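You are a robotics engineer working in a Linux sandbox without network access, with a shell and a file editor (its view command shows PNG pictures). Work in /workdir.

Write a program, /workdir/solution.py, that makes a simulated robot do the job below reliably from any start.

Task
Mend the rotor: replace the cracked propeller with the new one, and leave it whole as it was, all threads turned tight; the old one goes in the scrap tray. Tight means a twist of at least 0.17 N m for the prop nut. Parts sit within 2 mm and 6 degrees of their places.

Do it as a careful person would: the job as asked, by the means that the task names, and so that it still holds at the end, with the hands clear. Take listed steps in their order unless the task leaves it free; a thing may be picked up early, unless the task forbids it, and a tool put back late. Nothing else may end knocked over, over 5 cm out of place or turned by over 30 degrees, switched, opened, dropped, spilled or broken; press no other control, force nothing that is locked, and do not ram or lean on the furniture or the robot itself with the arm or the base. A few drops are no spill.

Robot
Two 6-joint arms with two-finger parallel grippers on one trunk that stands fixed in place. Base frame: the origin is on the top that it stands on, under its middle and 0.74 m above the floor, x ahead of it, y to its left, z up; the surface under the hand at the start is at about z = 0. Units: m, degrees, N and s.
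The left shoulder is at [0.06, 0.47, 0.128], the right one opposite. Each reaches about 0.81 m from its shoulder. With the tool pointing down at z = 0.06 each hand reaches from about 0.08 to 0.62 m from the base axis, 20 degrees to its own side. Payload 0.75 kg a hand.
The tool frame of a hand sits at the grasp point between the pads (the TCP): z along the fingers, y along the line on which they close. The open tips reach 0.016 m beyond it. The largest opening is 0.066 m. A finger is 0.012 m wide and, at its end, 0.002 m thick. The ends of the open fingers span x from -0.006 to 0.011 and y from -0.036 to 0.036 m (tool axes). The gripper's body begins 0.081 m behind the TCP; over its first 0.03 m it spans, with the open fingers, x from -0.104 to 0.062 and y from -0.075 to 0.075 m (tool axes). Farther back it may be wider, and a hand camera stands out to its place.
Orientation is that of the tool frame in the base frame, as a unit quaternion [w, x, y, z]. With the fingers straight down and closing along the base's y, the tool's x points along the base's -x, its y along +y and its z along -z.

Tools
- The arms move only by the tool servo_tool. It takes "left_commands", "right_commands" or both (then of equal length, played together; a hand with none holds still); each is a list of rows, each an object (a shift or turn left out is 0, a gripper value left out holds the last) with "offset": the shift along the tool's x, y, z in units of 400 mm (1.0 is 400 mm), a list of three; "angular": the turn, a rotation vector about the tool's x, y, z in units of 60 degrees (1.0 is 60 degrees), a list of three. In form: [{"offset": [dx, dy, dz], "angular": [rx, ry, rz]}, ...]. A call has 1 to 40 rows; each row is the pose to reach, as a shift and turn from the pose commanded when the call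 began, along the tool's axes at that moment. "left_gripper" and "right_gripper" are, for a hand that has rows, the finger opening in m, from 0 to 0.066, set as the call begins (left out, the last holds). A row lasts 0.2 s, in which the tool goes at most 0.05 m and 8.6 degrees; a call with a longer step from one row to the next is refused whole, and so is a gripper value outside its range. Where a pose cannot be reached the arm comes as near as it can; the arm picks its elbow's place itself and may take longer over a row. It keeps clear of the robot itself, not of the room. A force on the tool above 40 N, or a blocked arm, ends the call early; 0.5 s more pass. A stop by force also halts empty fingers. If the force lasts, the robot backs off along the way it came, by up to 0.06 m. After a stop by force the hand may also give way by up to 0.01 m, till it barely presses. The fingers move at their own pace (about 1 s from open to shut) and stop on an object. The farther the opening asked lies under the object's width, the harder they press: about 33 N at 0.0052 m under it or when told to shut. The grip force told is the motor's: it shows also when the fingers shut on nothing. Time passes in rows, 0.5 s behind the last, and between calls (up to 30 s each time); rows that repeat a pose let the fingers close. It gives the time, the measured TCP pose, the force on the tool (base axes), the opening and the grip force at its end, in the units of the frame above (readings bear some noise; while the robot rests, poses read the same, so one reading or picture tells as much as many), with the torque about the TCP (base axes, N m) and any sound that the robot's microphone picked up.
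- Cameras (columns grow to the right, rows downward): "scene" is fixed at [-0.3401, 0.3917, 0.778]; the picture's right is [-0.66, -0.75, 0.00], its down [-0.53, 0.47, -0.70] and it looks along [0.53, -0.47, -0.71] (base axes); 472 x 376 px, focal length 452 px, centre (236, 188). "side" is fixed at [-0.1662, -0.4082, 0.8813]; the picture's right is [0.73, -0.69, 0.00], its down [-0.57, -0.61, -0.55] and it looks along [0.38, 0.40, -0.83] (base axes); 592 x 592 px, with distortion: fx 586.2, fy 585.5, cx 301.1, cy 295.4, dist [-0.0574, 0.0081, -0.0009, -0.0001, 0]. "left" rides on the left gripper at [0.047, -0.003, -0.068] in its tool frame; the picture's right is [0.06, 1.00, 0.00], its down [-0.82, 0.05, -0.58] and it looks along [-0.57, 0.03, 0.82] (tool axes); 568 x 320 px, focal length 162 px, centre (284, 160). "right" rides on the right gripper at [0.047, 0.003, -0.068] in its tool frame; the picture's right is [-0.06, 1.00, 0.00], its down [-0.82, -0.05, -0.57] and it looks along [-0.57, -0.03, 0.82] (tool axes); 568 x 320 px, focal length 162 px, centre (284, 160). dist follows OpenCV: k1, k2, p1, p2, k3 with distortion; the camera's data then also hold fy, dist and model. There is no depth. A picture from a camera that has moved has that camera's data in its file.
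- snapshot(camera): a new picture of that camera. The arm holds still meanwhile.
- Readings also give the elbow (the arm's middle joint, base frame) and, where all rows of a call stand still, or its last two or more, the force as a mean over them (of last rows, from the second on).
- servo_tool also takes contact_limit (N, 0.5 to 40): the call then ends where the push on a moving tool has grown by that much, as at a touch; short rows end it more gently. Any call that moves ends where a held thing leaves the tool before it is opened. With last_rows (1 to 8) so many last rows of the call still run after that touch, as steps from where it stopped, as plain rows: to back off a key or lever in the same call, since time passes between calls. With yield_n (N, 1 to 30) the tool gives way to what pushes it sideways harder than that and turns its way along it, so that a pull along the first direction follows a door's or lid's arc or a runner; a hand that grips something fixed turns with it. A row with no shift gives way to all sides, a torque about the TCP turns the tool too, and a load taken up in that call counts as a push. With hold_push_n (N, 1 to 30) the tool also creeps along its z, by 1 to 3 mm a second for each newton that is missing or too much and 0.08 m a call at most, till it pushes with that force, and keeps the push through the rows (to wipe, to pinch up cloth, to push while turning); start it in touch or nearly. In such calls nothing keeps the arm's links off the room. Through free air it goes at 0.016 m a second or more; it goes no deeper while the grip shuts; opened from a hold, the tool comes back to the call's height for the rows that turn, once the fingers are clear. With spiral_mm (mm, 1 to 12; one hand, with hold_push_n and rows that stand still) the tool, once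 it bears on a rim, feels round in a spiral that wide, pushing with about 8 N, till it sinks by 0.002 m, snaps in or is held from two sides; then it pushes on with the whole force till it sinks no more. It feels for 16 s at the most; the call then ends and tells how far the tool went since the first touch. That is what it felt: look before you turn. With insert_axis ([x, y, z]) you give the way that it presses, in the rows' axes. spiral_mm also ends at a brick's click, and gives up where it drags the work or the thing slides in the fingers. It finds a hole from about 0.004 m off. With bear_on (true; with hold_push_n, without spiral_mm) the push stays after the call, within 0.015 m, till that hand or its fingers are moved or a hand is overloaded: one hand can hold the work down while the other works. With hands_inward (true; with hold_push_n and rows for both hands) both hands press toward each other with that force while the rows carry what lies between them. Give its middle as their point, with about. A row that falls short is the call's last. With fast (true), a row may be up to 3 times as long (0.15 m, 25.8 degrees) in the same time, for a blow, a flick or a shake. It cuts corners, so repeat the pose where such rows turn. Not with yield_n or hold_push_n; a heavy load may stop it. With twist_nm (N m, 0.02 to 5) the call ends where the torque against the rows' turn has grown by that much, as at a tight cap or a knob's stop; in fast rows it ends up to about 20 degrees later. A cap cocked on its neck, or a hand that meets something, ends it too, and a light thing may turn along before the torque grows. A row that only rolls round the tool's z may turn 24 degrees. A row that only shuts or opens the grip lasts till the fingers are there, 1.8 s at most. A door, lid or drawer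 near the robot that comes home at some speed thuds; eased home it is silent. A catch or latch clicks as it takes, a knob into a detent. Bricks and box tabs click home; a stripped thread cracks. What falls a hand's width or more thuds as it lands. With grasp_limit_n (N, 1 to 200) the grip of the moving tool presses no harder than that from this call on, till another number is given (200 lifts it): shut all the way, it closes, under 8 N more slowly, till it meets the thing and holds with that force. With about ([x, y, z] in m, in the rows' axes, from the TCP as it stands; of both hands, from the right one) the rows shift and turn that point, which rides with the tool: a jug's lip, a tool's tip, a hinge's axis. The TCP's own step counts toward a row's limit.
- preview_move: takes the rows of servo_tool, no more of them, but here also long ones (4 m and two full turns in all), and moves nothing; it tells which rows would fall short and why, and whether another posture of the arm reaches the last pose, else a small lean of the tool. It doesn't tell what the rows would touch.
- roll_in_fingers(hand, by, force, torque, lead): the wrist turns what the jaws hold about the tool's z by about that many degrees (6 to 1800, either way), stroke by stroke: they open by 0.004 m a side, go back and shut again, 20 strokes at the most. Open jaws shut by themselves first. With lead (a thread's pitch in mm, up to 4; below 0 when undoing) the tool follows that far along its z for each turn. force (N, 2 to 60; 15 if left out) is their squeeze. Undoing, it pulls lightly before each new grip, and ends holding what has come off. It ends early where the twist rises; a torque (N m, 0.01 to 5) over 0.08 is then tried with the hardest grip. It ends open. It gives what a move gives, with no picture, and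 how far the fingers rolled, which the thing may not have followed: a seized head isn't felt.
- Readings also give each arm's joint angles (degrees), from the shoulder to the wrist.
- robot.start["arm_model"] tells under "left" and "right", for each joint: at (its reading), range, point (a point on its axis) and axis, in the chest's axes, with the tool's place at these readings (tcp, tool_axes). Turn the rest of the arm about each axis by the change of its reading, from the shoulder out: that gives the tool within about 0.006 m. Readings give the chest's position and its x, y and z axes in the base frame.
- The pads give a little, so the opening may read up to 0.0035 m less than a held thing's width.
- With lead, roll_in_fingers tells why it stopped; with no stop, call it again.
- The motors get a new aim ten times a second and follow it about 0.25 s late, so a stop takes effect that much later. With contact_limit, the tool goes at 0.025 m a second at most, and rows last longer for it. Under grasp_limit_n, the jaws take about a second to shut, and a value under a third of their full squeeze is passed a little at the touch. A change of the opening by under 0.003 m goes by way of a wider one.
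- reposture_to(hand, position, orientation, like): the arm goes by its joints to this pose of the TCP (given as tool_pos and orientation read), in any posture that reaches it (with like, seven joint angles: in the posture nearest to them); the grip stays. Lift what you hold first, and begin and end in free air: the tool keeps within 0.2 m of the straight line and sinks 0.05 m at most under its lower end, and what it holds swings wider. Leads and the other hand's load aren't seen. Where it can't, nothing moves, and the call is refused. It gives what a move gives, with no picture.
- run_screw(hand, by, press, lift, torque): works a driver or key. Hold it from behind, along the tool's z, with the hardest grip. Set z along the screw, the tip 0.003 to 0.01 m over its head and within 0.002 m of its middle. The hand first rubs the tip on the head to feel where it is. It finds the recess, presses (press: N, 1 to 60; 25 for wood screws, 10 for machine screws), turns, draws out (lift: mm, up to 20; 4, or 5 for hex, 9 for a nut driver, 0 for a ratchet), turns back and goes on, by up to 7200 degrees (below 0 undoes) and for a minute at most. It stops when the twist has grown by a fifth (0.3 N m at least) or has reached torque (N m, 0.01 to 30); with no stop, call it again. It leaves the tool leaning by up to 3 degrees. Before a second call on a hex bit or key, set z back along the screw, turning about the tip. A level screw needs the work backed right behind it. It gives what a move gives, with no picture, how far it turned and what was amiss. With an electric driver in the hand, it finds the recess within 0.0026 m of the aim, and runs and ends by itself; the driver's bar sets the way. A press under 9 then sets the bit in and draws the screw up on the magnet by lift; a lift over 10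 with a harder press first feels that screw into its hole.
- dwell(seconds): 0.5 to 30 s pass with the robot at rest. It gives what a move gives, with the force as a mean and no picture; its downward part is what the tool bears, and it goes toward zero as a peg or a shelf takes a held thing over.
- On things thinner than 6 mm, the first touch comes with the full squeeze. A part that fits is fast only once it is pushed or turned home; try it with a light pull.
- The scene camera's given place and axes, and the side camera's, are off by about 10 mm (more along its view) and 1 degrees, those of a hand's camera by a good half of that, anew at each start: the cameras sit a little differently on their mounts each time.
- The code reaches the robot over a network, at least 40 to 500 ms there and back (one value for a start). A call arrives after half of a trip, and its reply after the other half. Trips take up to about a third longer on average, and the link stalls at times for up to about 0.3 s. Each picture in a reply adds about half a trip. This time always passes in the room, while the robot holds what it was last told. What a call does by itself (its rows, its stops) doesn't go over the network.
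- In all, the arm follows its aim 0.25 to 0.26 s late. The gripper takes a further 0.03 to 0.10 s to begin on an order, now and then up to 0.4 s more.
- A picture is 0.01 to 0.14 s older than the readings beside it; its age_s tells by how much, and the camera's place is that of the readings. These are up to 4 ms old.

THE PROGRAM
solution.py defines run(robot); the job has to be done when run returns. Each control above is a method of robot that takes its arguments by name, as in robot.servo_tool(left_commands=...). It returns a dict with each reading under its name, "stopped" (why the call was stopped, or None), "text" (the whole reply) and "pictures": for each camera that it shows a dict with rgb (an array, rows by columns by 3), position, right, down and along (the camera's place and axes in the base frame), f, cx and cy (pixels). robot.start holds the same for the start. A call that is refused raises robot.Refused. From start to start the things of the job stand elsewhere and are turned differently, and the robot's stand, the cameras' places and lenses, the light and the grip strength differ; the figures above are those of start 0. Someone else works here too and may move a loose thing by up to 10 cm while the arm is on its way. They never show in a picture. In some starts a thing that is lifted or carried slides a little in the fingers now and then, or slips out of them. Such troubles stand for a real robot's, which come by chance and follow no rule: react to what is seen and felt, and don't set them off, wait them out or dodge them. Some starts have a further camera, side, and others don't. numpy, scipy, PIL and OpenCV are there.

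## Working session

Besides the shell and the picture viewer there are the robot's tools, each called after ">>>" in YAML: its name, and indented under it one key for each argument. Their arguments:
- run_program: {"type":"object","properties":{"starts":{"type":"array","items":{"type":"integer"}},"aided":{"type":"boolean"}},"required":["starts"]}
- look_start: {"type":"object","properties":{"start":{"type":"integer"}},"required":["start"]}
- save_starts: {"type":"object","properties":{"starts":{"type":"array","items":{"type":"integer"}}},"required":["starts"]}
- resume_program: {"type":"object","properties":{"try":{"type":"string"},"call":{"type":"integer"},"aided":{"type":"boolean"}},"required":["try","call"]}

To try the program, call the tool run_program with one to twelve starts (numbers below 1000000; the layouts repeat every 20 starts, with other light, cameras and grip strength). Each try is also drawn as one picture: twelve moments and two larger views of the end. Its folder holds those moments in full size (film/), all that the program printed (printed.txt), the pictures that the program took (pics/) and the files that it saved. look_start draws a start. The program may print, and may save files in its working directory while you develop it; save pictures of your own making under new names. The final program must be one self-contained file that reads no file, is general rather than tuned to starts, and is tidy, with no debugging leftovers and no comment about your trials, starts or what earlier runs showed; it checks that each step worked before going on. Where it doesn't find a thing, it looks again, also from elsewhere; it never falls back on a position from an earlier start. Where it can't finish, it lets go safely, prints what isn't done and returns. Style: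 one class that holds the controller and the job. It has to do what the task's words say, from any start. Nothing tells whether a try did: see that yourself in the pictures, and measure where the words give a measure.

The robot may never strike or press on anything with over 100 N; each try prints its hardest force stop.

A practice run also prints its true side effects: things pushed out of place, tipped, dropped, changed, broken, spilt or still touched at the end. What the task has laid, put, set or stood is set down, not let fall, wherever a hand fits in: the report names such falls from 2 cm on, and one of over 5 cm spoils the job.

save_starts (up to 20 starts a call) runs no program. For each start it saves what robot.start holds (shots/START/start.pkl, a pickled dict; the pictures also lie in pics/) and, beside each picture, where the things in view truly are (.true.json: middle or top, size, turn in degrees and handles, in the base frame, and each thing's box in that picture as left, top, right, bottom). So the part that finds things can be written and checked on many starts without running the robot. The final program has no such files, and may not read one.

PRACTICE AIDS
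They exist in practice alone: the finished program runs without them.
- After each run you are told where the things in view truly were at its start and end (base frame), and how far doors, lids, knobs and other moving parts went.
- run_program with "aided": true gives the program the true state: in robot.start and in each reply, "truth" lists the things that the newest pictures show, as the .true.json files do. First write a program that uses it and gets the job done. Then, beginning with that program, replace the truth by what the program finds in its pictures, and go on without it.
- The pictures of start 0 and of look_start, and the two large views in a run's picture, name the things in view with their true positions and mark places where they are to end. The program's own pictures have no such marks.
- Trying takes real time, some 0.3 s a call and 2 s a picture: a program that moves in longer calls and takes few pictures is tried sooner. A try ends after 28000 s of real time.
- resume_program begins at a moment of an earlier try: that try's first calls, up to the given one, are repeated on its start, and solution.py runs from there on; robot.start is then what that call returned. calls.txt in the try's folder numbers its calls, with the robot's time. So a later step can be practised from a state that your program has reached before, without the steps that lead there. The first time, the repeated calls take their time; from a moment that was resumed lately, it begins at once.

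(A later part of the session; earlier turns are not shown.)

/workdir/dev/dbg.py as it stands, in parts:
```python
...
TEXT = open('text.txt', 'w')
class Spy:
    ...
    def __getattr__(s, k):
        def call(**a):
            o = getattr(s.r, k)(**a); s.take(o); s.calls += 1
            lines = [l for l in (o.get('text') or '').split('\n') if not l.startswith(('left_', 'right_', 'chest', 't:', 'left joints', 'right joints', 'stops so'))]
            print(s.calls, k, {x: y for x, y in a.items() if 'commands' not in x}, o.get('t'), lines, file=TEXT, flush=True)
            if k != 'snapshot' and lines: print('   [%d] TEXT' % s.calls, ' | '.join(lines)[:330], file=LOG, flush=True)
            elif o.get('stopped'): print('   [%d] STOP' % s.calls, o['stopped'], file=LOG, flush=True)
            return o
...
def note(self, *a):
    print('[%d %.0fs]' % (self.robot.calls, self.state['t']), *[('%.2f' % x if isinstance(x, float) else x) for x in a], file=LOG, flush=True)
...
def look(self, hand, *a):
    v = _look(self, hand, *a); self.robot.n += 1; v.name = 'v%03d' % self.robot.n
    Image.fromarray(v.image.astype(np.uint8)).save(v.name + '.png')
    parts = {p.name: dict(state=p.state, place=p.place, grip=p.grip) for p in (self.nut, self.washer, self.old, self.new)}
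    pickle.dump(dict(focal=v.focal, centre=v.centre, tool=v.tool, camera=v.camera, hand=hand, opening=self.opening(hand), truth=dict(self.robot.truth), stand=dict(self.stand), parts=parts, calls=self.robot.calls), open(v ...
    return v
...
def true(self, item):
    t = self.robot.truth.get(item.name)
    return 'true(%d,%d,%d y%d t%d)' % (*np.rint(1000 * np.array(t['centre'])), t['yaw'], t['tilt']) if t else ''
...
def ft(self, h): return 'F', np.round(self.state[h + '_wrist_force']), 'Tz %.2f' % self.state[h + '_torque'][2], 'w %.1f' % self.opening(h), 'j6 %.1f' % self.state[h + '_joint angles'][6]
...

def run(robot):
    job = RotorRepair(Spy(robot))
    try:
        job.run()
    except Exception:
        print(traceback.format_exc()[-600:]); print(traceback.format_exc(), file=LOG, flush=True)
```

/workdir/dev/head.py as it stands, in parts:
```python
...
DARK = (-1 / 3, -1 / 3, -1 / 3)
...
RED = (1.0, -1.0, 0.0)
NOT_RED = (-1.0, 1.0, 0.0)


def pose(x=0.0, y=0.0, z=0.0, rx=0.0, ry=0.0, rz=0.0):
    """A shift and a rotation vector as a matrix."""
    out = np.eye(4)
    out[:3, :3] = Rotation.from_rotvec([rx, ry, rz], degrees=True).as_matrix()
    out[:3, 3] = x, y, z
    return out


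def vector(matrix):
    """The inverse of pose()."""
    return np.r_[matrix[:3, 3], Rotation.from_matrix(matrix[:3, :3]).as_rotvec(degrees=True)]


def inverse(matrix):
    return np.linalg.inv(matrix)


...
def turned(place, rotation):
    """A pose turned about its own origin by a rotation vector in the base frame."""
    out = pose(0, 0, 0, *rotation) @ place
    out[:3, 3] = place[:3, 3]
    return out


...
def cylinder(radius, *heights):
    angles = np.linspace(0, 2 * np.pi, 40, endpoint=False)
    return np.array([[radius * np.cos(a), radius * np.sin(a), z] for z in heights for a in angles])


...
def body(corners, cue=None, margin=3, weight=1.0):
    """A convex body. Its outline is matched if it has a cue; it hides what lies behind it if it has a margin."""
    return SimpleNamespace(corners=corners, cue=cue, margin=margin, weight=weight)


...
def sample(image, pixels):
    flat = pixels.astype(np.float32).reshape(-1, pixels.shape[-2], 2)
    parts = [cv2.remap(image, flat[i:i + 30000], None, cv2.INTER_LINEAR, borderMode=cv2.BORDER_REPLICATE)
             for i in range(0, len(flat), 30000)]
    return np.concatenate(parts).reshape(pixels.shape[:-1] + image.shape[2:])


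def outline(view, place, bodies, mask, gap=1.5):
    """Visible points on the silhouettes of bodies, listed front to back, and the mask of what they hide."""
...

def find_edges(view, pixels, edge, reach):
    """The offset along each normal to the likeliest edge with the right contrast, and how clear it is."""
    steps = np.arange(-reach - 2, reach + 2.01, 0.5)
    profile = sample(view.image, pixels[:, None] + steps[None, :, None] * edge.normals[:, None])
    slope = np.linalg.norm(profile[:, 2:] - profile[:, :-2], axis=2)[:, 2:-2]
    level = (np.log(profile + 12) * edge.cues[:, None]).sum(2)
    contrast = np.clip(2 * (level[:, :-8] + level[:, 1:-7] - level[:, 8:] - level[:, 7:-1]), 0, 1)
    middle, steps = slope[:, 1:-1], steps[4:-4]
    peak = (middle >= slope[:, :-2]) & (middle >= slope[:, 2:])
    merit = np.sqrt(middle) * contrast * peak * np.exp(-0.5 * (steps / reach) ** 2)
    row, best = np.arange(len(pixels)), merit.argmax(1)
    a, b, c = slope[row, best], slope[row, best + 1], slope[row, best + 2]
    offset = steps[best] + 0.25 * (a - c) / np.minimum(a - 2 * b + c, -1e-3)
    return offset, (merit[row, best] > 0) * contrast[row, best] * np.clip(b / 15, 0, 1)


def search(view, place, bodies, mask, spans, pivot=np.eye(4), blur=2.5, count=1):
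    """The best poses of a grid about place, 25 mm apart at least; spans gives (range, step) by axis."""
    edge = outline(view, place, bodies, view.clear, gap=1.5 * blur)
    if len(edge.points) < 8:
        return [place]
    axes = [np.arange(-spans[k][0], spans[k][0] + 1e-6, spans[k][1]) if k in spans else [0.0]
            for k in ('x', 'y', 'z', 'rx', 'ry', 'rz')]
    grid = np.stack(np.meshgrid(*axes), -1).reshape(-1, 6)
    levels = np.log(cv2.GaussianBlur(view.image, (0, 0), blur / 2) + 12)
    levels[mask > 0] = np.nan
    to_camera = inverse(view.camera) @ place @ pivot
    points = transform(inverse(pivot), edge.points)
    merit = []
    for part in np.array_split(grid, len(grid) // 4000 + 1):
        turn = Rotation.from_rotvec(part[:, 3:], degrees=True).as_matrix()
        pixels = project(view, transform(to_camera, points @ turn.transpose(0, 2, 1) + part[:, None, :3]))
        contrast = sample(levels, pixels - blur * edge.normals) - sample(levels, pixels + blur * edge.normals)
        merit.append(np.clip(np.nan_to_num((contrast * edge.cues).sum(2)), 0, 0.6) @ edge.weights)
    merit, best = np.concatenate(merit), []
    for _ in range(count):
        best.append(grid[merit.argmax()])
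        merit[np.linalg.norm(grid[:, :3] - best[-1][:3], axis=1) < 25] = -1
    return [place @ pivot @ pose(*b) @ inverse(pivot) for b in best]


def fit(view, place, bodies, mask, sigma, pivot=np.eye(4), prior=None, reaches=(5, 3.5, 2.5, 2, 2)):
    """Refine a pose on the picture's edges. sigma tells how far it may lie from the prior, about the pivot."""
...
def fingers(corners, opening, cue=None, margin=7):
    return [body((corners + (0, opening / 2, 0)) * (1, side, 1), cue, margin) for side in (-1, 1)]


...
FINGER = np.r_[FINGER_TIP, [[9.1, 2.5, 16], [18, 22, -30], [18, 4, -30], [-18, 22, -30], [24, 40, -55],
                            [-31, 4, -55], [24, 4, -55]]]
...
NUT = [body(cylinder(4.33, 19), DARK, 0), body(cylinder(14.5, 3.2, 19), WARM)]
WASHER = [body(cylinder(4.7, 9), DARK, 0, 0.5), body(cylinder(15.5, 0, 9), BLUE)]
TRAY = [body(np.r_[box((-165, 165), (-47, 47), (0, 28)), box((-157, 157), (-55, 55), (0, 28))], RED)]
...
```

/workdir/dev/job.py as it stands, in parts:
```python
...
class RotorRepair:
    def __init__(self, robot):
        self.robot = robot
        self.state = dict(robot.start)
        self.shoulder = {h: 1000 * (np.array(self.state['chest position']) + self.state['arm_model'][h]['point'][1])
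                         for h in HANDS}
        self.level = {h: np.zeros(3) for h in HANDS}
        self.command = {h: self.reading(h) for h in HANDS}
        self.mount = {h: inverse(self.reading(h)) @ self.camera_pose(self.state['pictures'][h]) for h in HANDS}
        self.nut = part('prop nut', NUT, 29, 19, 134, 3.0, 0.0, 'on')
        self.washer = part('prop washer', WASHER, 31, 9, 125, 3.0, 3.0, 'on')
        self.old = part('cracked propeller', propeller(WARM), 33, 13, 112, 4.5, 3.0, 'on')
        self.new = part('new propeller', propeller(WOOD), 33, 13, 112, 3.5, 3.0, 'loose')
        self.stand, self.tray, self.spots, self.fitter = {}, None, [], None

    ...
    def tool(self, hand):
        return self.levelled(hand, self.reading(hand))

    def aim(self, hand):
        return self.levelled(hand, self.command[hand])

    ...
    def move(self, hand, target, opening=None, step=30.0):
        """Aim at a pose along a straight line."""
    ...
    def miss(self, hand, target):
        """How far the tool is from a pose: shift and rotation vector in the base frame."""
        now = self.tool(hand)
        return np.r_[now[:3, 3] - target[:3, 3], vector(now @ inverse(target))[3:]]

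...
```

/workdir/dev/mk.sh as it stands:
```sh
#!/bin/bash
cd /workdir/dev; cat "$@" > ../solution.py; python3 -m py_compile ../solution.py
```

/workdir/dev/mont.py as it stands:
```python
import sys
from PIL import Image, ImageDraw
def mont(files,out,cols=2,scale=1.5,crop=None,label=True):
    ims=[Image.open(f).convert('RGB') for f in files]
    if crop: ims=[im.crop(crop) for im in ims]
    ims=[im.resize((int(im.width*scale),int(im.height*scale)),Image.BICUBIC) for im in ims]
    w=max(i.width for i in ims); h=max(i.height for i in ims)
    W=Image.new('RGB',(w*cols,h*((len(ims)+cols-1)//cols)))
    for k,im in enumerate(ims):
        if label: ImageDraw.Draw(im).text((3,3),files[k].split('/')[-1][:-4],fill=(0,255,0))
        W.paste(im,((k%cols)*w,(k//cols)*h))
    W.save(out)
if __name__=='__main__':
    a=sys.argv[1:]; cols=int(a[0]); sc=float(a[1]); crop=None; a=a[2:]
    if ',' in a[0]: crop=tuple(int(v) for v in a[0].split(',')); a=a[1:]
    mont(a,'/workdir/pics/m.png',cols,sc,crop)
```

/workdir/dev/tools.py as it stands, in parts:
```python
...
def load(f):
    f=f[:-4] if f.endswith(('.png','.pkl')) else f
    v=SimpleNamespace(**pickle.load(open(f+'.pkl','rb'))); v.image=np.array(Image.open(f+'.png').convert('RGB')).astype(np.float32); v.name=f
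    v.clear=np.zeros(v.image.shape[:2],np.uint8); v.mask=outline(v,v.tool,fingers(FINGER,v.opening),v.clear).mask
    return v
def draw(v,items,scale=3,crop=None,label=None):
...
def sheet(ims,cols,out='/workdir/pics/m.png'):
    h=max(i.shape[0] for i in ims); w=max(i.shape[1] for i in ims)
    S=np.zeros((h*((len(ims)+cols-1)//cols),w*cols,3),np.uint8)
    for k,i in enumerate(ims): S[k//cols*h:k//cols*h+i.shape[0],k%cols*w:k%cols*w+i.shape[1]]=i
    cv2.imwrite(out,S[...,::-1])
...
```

```bash
cd /workdir; cut -c1-250 runs/014_start0/log.txt | head -110
```

```text
[0 0s] ===== survey
[3 4s] cal left [-5.44  1.28  9.87 -0.3   0.3   0.01] 0.53
[5 6s] cal left [-5.54  1.47  9.8  -0.17  0.36  0.  ] 0.57
[10 13s] cal right [ 1.5  -0.91 -9.62 -0.11 -0.14  0.08] 0.59
[12 15s] cal right [ 1.53 -0.87 -9.59 -0.08 -0.18  0.09] 0.62
[14 17s] survey [203.45  -6.31   7.14  -1.61  -0.84   0.27] 0.94 [258.11 245.91  -3.22   3.3   -0.93   0.13] [ 161.91 -251.31  -10.     -4.96   -2.15  109.21] right
[16 22s] spots v007 [ 310. -430.    0.] [ 385. -430.    0.] [0.06 0.05]
[19 27s] stand left v008 [196.89   1.61 139.89  -1.68   0.22  -0.05] 0.83 [0.5  0.88 0.   0.   0.   0.   0.48 0.57 0.98 0.   0.   0.82 0.   1.   0.   1.  ]
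[21 29s] stand left v009 [196.59   4.7  140.75  -0.    -0.06   0.21] 0.84 [0.66 0.92 0.   0.   0.   0.   0.4  0.46 0.98 0.   0.   0.88 0.   1.   0.   1.  ]
[23 30s] stand left v010 [196.44   4.55 140.94   0.02   0.02   0.29] 0.84 [0.83 0.88 0.   0.   0.   0.   0.6  0.41 0.98 0.   0.   0.98 0.   1.   0.   0.99]
[23 30s]   level left [0.65 1.54 0.  ] [196.45   4.54   0.94  -0.    -0.     0.29]
[27 39s] stand right v011 [205.37  18.26 132.61  -0.    -3.45  -0.04] 0.88 [0.55 0.96 0.   0.   0.   0.   0.   0.94 0.66 0.   0.   0.79 0.   1.   0.   1.  ]
[29 41s] stand right v012 [197.51  18.11 134.04  -0.07  -0.11   0.58] 0.85 [0.67 0.87 0.   0.   0.   0.   0.29 0.93 0.65 0.   0.   0.87 0.   1.   0.   0.99]
[31 42s] stand right v013 [197.79  17.73 134.77   0.12  -0.14   0.72] 0.84 [0.85 0.9  0.   0.   0.   0.   0.43 0.87 0.52 0.   0.   0.98 0.   1.   0.   1.  ]
[31 42s]   level right [3.52 1.14 0.  ] [197.7   17.65  -5.22   0.    -0.     0.72]
[31 42s] ===== remove_nut
[32 44s] lean prop nut 0
[37 50s]   settle right 1.1/19.0/0.9 1.0/8.8/0.3 1.0/2.9/0.3 1.9/0.2/0.2 0.5/0.1/0.2
[38 52s]   seized prop nut [-0.3   0.25  0.12 -0.65  0.27  0.35] F [-3. -7. -0.] Tz -0.02 w 28.0 j6 161.1
[39 56s]   turned 134.50 F [-2.  3.  2.] Tz -0.06 w 27.2 j6 -158.1 true(200,10,145 y-143 t0)
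[40 57s] lean prop nut 0
[47 66s]   settle right 1.9/-2.7/0.9 1.9/-2.7/0.4 1.3/1.3/0.4 1.3/1.5/0.4 0.7/1.6/0.3 0.7/1.5/0.3 0.7/0.2/0.1
[48 68s]   seized prop nut [ 0.3  -0.35 -1.39 -0.72  0.03  0.1 ] F [3. 8. 8.] Tz 0.00 w 27.8 j6 161.4
[49 72s]   turned 136.01 F [-0. -5. -4.] Tz -0.01 w 27.8 j6 -158.0 true(200,10,146 y178 t0)
[50 73s] lean prop nut 0
[55 80s]   settle right 1.5/-1.4/0.7 1.5/-1.7/0.3 1.8/-1.5/0.4 1.1/-1.3/0.4 0.2/0.4/0.3
[56 82s]   seized prop nut [ 0.1  -0.15  0.49 -0.66  0.11 -0.22] F [-1. -1. -0.] Tz -0.01 w 27.6 j6 161.6
[57 86s]   turned 137.02 F [-3. -8. -6.] Tz -0.01 w 27.6 j6 -158.0 true(200,10,147 y136 t0)
[58 87s] lean prop nut 0
[64 96s]   settle right 1.6/2.7/1.0 2.0/0.8/0.5 1.5/-0.6/0.6 1.3/-0.8/0.3 1.6/-0.7/0.5 0.7/-0.4/0.2
[65 97s]   seized prop nut [ 0.   -0.15 -0.42 -0.81 -0.06  0.03] F [2. 7. 3.] Tz 0.00 w 27.2 j6 161.6
[66 100s]   turned 138.33 F [-2. -9.  0.] Tz 0.00 w 27.2 j6 -157.8 true(200,10,148 y96 t0)
[67 102s] lean prop nut 0
[70 108s]   settle right 2.4/3.1/0.4 2.3/1.3/0.4 0.5/-0.6/0.1
[71 109s]   seized prop nut [-0.1   0.15 -1.43 -0.59  0.52 -0.07] F [-0.  2.  1.] Tz -0.02 w 27.8 j6 161.5
[72 113s]   turned 139.35 F [-1.  2.  0.] Tz -0.04 w 27.7 j6 -158.1 true(200,10,149 y57 t0)
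[73 115s] lean prop nut 0
[81 125s]   settle right 1.0/-1.6/0.9 0.8/-1.6/0.3 1.1/0.2/0.4 0.9/0.4/0.4 1.0/0.5/0.3 1.0/0.4/0.3 0.9/0.3/0.3 0.5/0.2/0.2
[82 126s]   seized prop nut [-0.1   0.45 -0.14 -0.41  0.2   0.09] F [2. 4. 1.] Tz -0.01 w 27.6 j6 161.3
[83 130s]   turned 140.86 F [ 2.  5. -1.] Tz 0.00 w 27.2 j6 -158.0 true(200,10,150 y13 t0)
[84 132s] lean prop nut 0
[89 139s]   settle right 1.0/-0.3/0.6 2.0/-0.5/0.2 1.3/-0.4/0.1 1.2/-0.5/0.1 0.6/-0.6/0.1
[90 141s]   seized prop nut [-0.1  -0.25 -0.55 -0.49  0.11 -0.07] F [1. 2. 2.] Tz -0.07 w 27.5 j6 161.5
[91 145s]   turned 143.57 F [-1.  1.  1.] Tz -0.01 w 27.5 j6 -157.9 true(200,10,153 y-26 t1)
[94 147s]   settle right 0.0/-24.4/0.0 1.0/-20.9/0.6 0.3/-12.6/0.6 0.4/-6.0/0.4
[94 147s] lifted prop nut 161.97 F [-3. -9. -4.] Tz -0.02 w 27.5 j6 -158.5 true(201,10,172 y-26 t0)
[95 147s] grip prop nut v014 [ 0.22  0.63 -1.84 -0.51 -0.48  0.08] 0.94 [1.   0.91] true(201,10,172 y-26 t1)
[101 160s]   settle right 0.8/29.7/1.2 1.2/16.3/0.4 1.2/3.5/0.2
[102 164s] pressed prop nut [ 311.41 -428.31    6.24    1.07   -0.7   -81.07] F [1. 0. 4.] Tz -0.01 w 27.4 j6 6.3
[107 169s]   settle right 0.0/-45.0/1.2 5.9/-43.6/1.0 1.4/-35.4/0.9 0.6/-26.8/0.4 1.0/-16.1/0.2
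[107 169s] released true(312,-428,10 y103 t0)
[107 169s] ===== remove_washer
[111 176s] stand right v015 [197.72  17.78 134.68   0.02  -0.05   1.  ] 0.81 [0.   0.85 0.   0.   0.54 0.85 0.51 0.   0.   0.96 0.   1.   0.   0.99]
[111 176s]   level right [3.56 1.17 0.  ] [197.7   17.77  -5.32  -0.     0.     1.  ]
[111 176s] lean prop washer 0
[118 184s]   settle right 2.4/22.6/0.6 0.5/12.5/0.2 0.3/5.5/0.2 1.5/4.4/0.4 0.4/-1.6/0.1 0.4/-2.0/0.1 0.2/-0.8/0.1
[119 185s]   seized prop washer [-0.22  0.24  0.52 -0.73  0.3  -0.14] F [0. 1. 4.] Tz -0.01 w 29.9 j6 1.6
[125 191s]   settle right 0.0/-43.0/0.5 0.5/-37.6/0.1 0.6/-31.8/0.2 0.4/-24.0/0.3 0.1/-16.7/0.4 0.5/-10.6/0.4 0.6/-1.7/0.2
[125 191s] lifted prop washer 166.28 F [ -3. -13.  -6.] Tz 0.03 w 29.9 j6 1.1 true(200,10,171 y-90 t0)
[126 191s] grip prop washer v016 [  0.36   3.15  -6.04 -10.4    0.47  -0.02] 0.75 [0.27 0.95] true(200,10,171 y-90 t0)
[130 199s]   settle right 1.1/24.4/1.2 1.2/9.7/0.7 1.0/2.7/0.3
[131 204s] pressed prop washer [ 386.06 -431.04    0.58    0.66   -0.96  -83.07] F [1. 0. 4.] Tz -0.06 w 29.9 j6 8.9
[136 208s]   settle right 0.0/-45.0/1.2 6.6/-45.1/1.2 2.5/-37.5/1.1 1.4/-27.0/0.5 1.0/-16.2/0.2
[136 208s] released true(379,-434,5 y-159 t0)
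[136 208s] ===== scrap_propeller
[141 217s] stand left v017 [196.84   4.86 140.63  -0.02  -0.04   0.31] 0.85 [0.   0.   0.   0.81 0.51 0.98 0.   0.   0.97 0.   1.   0.   1.  ]
[141 217s]   level left [0.62 1.56 0.  ] [196.81   4.87   0.63   0.     0.     0.31]
[141 217s] lean cracked propeller 0
[147 224s]   settle left 3.3/43.2/0.8 0.8/32.8/0.3 1.3/23.6/0.2 0.9/12.5/0.2 1.3/5.9/0.2 0.6/0.5/0.2
[148 226s]   seized cracked propeller [-0.33 -0.27 -1.43 -0.92 -0.16 -0.23] F [ 1. -3.  8.] Tz 0.02 w 32.0 j6 -16.6
   [156] TEXT stopped in row 1 (left hand): the held thing left the tool; the commanded pose is now the measured one
Traceback (most recent call last):
  File "solution.py", line 808, in run
    job.run()
    ~~~~~~~^^
  File "solution.py", line 763, in run
    step()
    ~~~~^^
  File "solution.py", line 697, in scrap_propeller
    self.take_off(hand, old)
    ~~~~~~~~~~~~~^^^^^^^^^^^
  File "solution.py", line 590, in take_off
    if not self.lift_off(hand, item):
           ~~~~~~~~~~~~~^^^^^^^^^^^^
  File "solution.py", line 580, in lift_off
    self.settle(hand, target, 3, 10, stride=7)
    ~~~~~~~~~~~^^^^^^^^^^^^^^^^^^^^^^^^^^^^^^^
  File "solution.py", line 362, in settle
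    self.move(hand, pose(*np.clip(-0.7 * miss[:3], -stride, stride)) @ aim)
    ~~~~~~~~~^^^^^^^^^^^^^^^^^^^^^^^^^^^^^^^^^^^^^^^^^^^^^^^^^^^^^^^^^^^^^^
  File "solution.py", line 325, in move
    raise RuntimeError(self.state['stopped'])
RuntimeError: stopped in row 1 (left hand): the held thing left the tool; the commanded pose is now the measured one
```

```bash
cd /workdir; tail -12 runs/014_start0/text.txt | cut -c1-250; tail -12 runs/014_start0/calls.txt | cut -c1-400; ls runs/014_start0/film
```

```text
145 servo_tool {} 221.7 []
146 servo_tool {} 222.6 []
147 servo_tool {} 223.6 []
148 servo_tool {'left_gripper': 0.0} 225.6 []
149 servo_tool {} 226.5 []
150 servo_tool {} 227.5 []
151 servo_tool {} 228.4 []
152 servo_tool {} 229.3 []
153 servo_tool {} 230.2 []
154 servo_tool {} 231.2 []
155 servo_tool {} 232.1 []
156 servo_tool {} 233.3 ['stopped in row 1 (left hand): the held thing left the tool; the commanded pose is now the measured one']
145 221.7 s servo_tool
146 222.6 s servo_tool
147 223.6 s servo_tool
148 225.6 s servo_tool
149 226.5 s servo_tool
150 227.5 s servo_tool
151 228.4 s servo_tool
152 229.3 s servo_tool
153 230.2 s servo_tool
154 231.2 s servo_tool
155 232.1 s servo_tool
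156 233.3 s servo_tool
00_0s.png
01_17s.png
02_36s.png
03_52s.png
04_68s.png
05_86s.png
06_102s.png
07_121s.png
08_145s.png
09_175s.png
10_206s.png
11_233s.png
```

View /workdir/runs/014_start0/film.png

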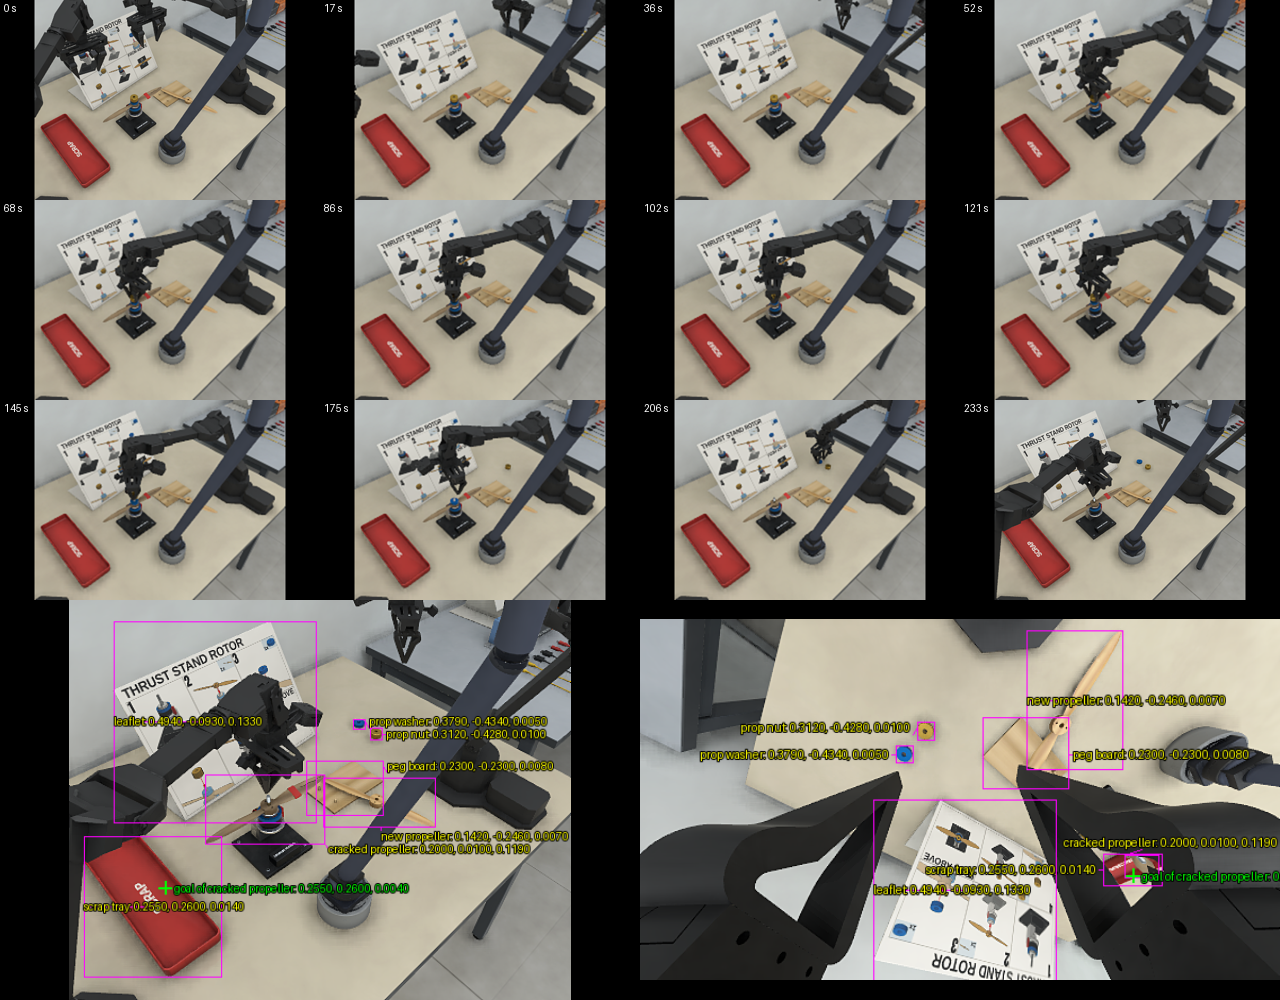

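```bash
cd /workdir; python3 - <<'EOF'
s=open('dev/dbg.py').read()
s=s.replace("o.get('t'), lines, file=TEXT","o.get('t'), *([np.array(o[h + '_tool_pos']) * 1000, 'F', np.round(o[h + '_wrist_force']), 'T', np.array(o[h + '_torque']), 'w', round(o[h + '_opening'] * 1000, 1)] if h else []), lines, file=TEXT")
s=s.replace("            lines = [","            h = next((x[:-9] for x in a if 'commands' in x), a.get('hand'))\n            lines = [")
i=s.index('\n\ndef run(robot)')
open('dev/dbg.py','w').write(s[:i]); open('dev/main.py','w').write(s[i:])
EOF
cat > dev/x1.py <<'EOF'


def run(robot):
    j = RotorRepair(Spy(robot)); h = 'left'
    T = pose(z=55) @ j.tool(h)
    for k in range(10):
        m = j.miss(h, T)
        try: j.move(h, pose(*np.clip(-0.7 * m[:3], -7, 7)) @ turned(j.aim(h), -0.7 * m[3:]))
        except RuntimeError as e: j.note(e); break
        j.note(j.miss(h, T), *j.ft(h), j.look(h).name, j.true(j.old))
EOF
dev/mk.sh head.py job.py dbg.py x1.py; sed -i "s/self.mount = {h: inverse(self.reading(h)) @ self.camera_pose(self.state\['pictures'\]\[h\]) for h in HANDS}/self.mount = {h: np.eye(4) for h in HANDS}/; s/self.shoulder = {h: 1000.*/self.shoulder = {h: np.array([60, SIDE[h] * 470, 128.])/" solution.py; grep -n "self.shoulder = " -A2 solution.py
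```

```text
255:        self.shoulder = {h: np.array([60, SIDE[h] * 470, 128.])
256-                         for h in HANDS}
257-        self.level = {h: np.zeros(3) for h in HANDS}
```

>>> resume_program:
  try: "014_start0"
  call: 148
  aided: true

```text
start 0: the program ran to its end; ended at 239 s after 20 calls; force stops 0; side effects: rotor cracked is still touched; picture: runs/015_start0/film.png
truly, at the start (base frame, m): new propeller middle [0.142, -0.246, 0.007], turned -161.0 degrees; prop washer middle [0.2, 0.01, 0.13], turned -90.0 degrees; prop nut middle [0.2, 0.01, 0.144], turned -90.0 degrees; cracked propeller middle [0.2, 0.01, 0.119], turned -90.0 degrees; scrap tray top [0.255, 0.26, 0.004], turned -90.0 degrees; leaflet middle [0.494, -0.093, 0.133], turned -84.0 degrees; scrap tray middle [0.255, 0.26, 0.014], turned -90.0 degrees; peg board middle [0.23, -0.23, 0.008], turned -90.0 degrees
truly, at the end (base frame, m): new propeller middle [0.142, -0.246, 0.007], turned -161.0 degrees; prop washer middle [0.379, -0.434, 0.005], turned -159.0 degrees; prop nut middle [0.312, -0.428, 0.01], turned 103.0 degrees; cracked propeller middle [0.199, 0.01, 0.163], turned -90.0 degrees; scrap tray top [0.255, 0.26, 0.004], turned -90.0 degrees; peg board middle [0.23, -0.23, 0.008], turned -90.0 degrees; scrap tray middle [0.255, 0.26, 0.014], turned -90.0 degrees; leaflet middle [0.494, -0.093, 0.133], turned -84.0 degrees
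```

```bash
cd /workdir; ls runs | tail -3; cut -c1-200 runs/015_start0/log.txt; python3 dev/mont.py 5 1 184,0,404,260 runs/015_start0/v0*.png
```

```text
013_start39
014_start0
015_start0
[2 226s] [ -0.3    0.2  -54.3    0.16   0.     0.  ] F [-1.  5. -4.] Tz -0.02 w 31.8 j6 -16.6 v001 true(200,10,119 y-90 t0)
[4 228s] [ -0.1    0.3  -49.5    0.32   0.16  -0.  ] F [-1.  5. -5.] Tz -0.01 w 31.8 j6 -16.6 v002 true(200,10,124 y-90 t0)
[6 229s] [ -0.2    0.3  -42.4    0.57   0.08  -0.16] F [-2.  6. -5.] Tz -0.02 w 31.8 j6 -16.6 v003 true(200,10,131 y-90 t1)
[8 231s] [ -0.3    0.   -40.5    0.57   0.08  -0.16] F [-1.  6. -5.] Tz 0.00 w 31.8 j6 -16.6 v004 true(200,10,133 y-90 t1)
[10 232s] [ -0.1    0.2  -36.9    0.65   0.16  -0.17] F [-1.  4. -3.] Tz -0.01 w 31.8 j6 -16.6 v005 true(200,10,137 y-90 t1)
[12 233s] [ -0.1   -0.4  -31.3    0.57   0.25   0.32] F [-1.  4. -6.] Tz 0.01 w 31.8 j6 -16.2 v006 true(200,10,143 y-90 t1)
[14 235s] [ -0.2   -0.7  -27.3    0.49   0.17   0.16] F [-0.  4. -5.] Tz 0.05 w 31.8 j6 -16.2 v007 true(200,9,146 y-90 t1)
[16 236s] [ -0.6   -0.6  -23.9    0.24   0.08  -0.  ] F [ 0.  0. -5.] Tz 0.01 w 32.7 j6 -16.4 v008 true(199,9,150 y-90 t0)
[18 238s] [ -0.6   -0.6  -18.4    0.24   0.08  -0.  ] F [-1.  1. -5.] Tz 0.07 w 31.9 j6 -16.4 v009 true(199,10,155 y-90 t0)
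[20 239s] [ -0.8   -0.4  -10.1    0.    -0.    -0.16] F [ 0.  0. -6.] Tz 0.00 w 31.9 j6 -16.5 v010 true(199,10,163 y-90 t0)
```

View /workdir/pics/m.png

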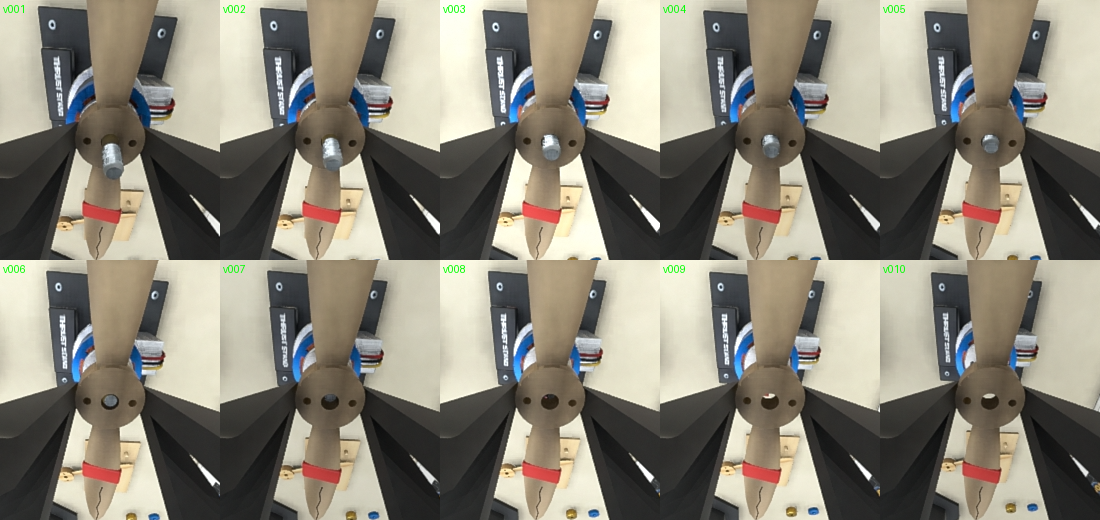

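```bash
cd /workdir/dev; cat > b1.py <<'EOF'
from tools import *
ims=[]
for n,name,B,h in ((14,'prop nut',NUT,19),(16,'prop washer',WASHER,9)):
    v=load('/workdir/runs/014_start0/v%03d'%n); P=v.tool@v.parts[name]['grip']; pv=pose(z=h/2)
    r=fit(v,P,B,v.mask,(1,3,3,4,2,2),pv); print(vector(inverse(P)@r.place),r.score,r.shares)
    ims+= [draw(v,[],5,(234,80,354,190)),draw(v,[(P,B,v.mask)],5,(234,80,354,190)),draw(v,[(r.place,B,v.mask)],5,(234,80,354,190))]
sheet(ims,3)
EOF
python3 b1.py
```

```text
[-0.03  0.37 -1.47 -0.5   0.15 -0.  ] 0.9294117647058824 [1.   0.89]
[ 0.02 -0.71 -1.41 -1.89 -0.52  0.11] 0.7310801049073538 [0.43 0.86]
```

View /workdir/pics/m.png

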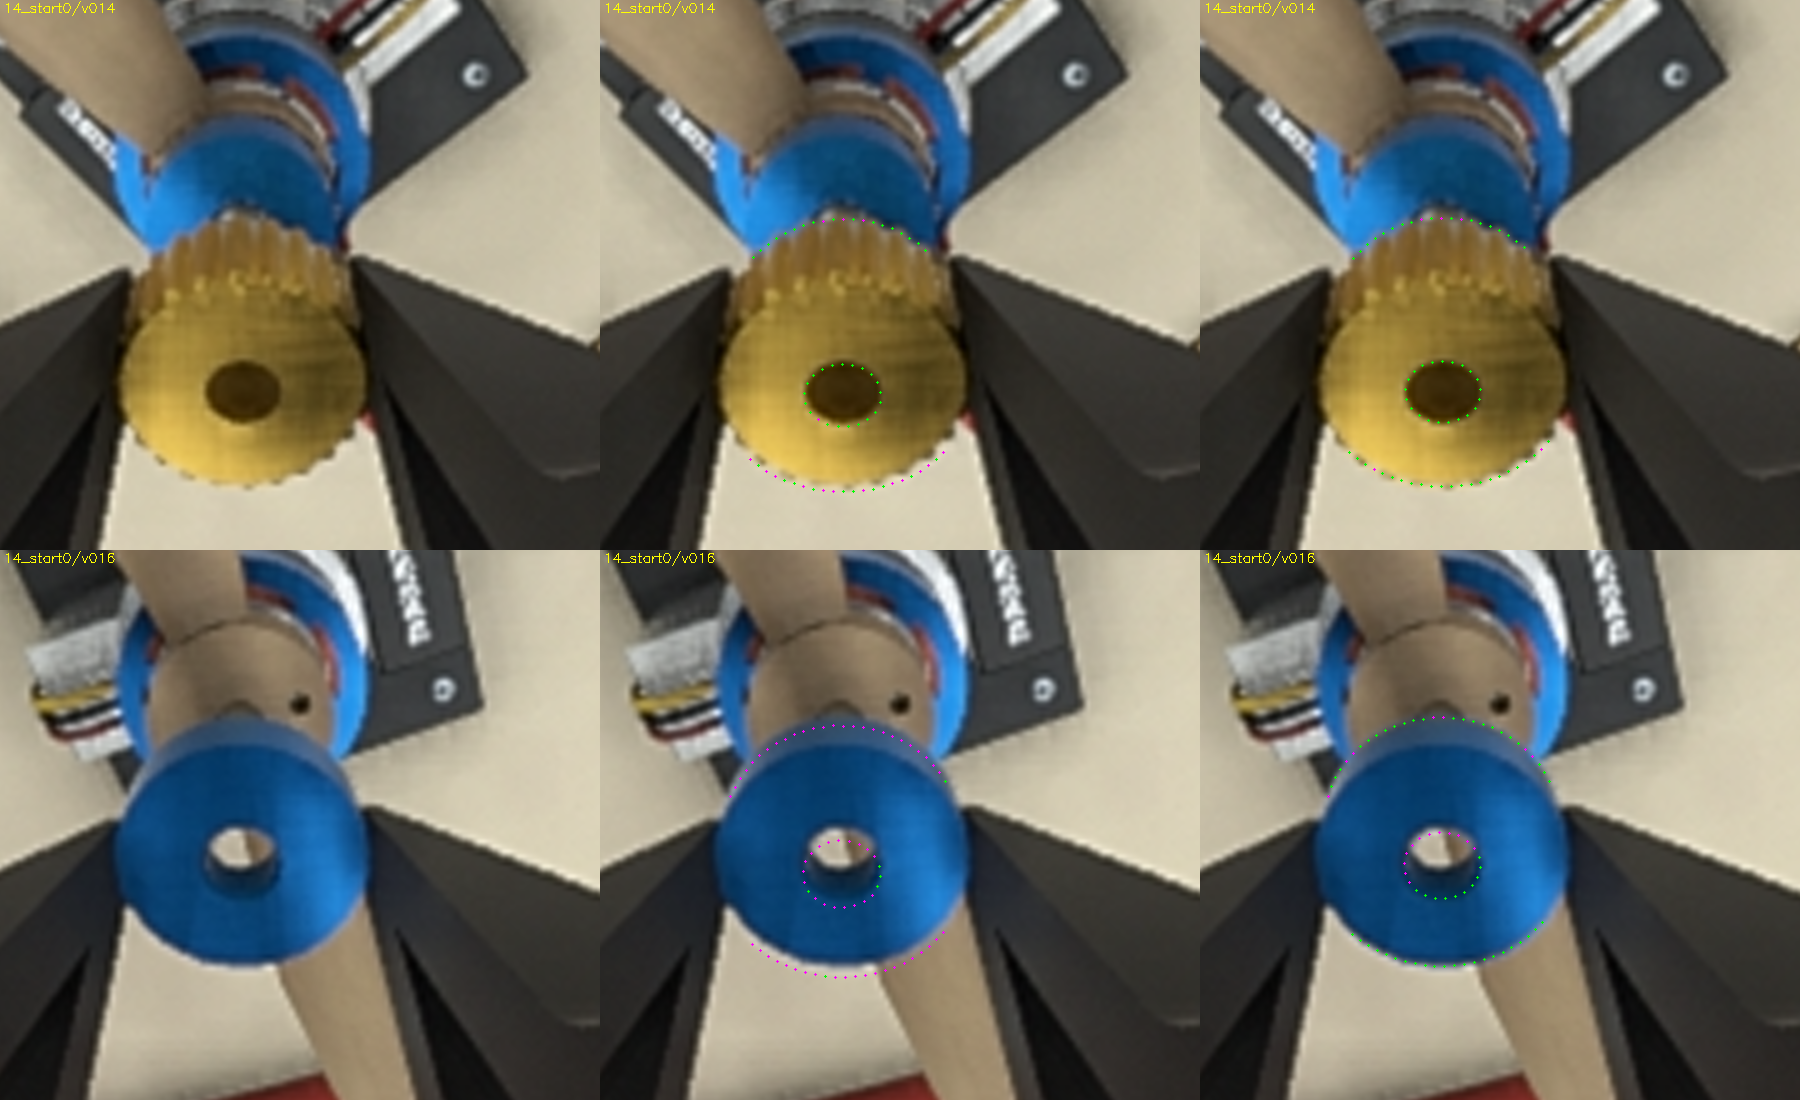

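```bash
cd /workdir/dev; python3 - <<'EOF'
s=open('head.py').read()
s=s.replace("NOT_RED = (-1.0, 1.0, 0.0)\n","NOT_RED = (-1.0, 1.0, 0.0)\nANY = (0.0, 0.0, 0.0)\n")
s=s.replace('''def find_edges(''','''def contrast(difference, cues):
    """How well a difference of log colours across an edge agrees with its cue."""
    return np.where(cues.any(-1), (difference * cues).sum(-1), 0.6 * np.linalg.norm(difference, axis=-1))


def find_edges(''')
s=s.replace('''    level = (np.log(profile + 12) * edge.cues[:, None]).sum(2)
    contrast = np.clip(2 * (level[:, :-8] + level[:, 1:-7] - level[:, 8:] - level[:, 7:-1]), 0, 1)
''','''    level = np.log(profile + 12)
    across = level[:, :-8] + level[:, 1:-7] - level[:, 8:] - level[:, 7:-1]
    agreement = np.clip(2 * contrast(across, edge.cues[:, None]), 0, 1)
''')
s=s.replace("np.sqrt(middle) * contrast * peak","np.sqrt(middle) * agreement * peak").replace("* contrast[row, best] *","* agreement[row, best] *")
s=s.replace('''        contrast = sample(levels, pixels - blur * edge.normals) - sample(levels, pixels + blur * edge.normals)
        merit.append(np.clip(np.nan_to_num((contrast * edge.cues).sum(2)), 0, 0.6) @ edge.weights)''','''        across = sample(levels, pixels - blur * edge.normals) - sample(levels, pixels + blur * edge.normals)
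        merit.append(np.clip(np.nan_to_num(contrast(across, edge.cues)), 0, 0.6) @ edge.weights)''')
s=s.replace("WASHER = [body(cylinder(4.7, 9), DARK, 0, 0.5)","WASHER = [body(cylinder(4.7, 9), ANY, 0)")
open('head.py','w').write(s)
EOF
cat > b1.py <<'EOF'
from tools import *
ims=[]
for n,name,B,h in ((14,'prop nut',NUT,19),(16,'prop washer',WASHER,9)):
    v=load('/workdir/runs/014_start0/v%03d'%n); P=v.tool@v.parts[name]['grip']; pv=pose(z=h/2)
    for M in (v.mask,outline(v,v.tool,fingers(FINGER,v.opening,margin=1),v.clear).mask,v.clear):
        r=fit(v,P,B,M,(1,3,3,4,2,2),pv); print(vector(inverse(P)@r.place),r.score,r.shares)
        s=search(v,P,B,M,dict(y=(8,1),z=(8,1),rx=(16,2)),pv,1.5)[0]; r2=fit(v,s,B,M,(1,3,3,4,2,2),pv,P); print('   ',vector(inverse(P)@r2.place),r2.score,r2.shares)
        ims+= [draw(v,[(r.place,B,M)],4,(234,80,354,190))]
sheet(ims,3)
EOF
python3 b1.py
```

```text
[-0.03  0.37 -1.47 -0.5   0.15 -0.  ] 0.9294117647058824 [1.   0.89]
    [-0.11  0.28 -1.39 -0.6   0.35  0.03] 0.8941176470588236 [1.   0.84]
[ 0.23  0.52 -1.52 -0.18 -0.56 -0.09] 0.8904191799534177 [1.   0.85]
    [ 0.26  0.58 -1.61 -0.21 -0.61 -0.04] 0.9027924835681915 [1.   0.87]
[-0.16  0.41 -1.59 -0.64  0.52 -0.1 ] 0.8356287254803423 [1.   0.79]
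    [-0.01  0.01 -1.1  -0.85  0.09  0.07] 0.7793798172216622 [1.   0.72]
[ 0.02 -0.36 -1.94  0.82 -0.83  0.08] 0.9130291841468032 [0.97 0.89]
    [ 0.02 -0.35 -1.97  0.89 -0.84  0.03] 0.9027163057911153 [0.93 0.89]
[ 0.03 -0.36 -1.92  0.81 -0.8   0.08] 0.9163197969135485 [0.97 0.9 ]
    [ 0.03 -0.37 -1.91  0.78 -0.76  0.06] 0.9248600424381724 [0.97 0.91]
[ 0.03 -0.53 -1.66  0.23 -0.87  0.03] 0.9206409948843497 [0.97 0.91]
    [ 0.02 -0.53 -1.66  0.38 -0.79  0.09] 0.9272375883879485 [1.   0.91]
```

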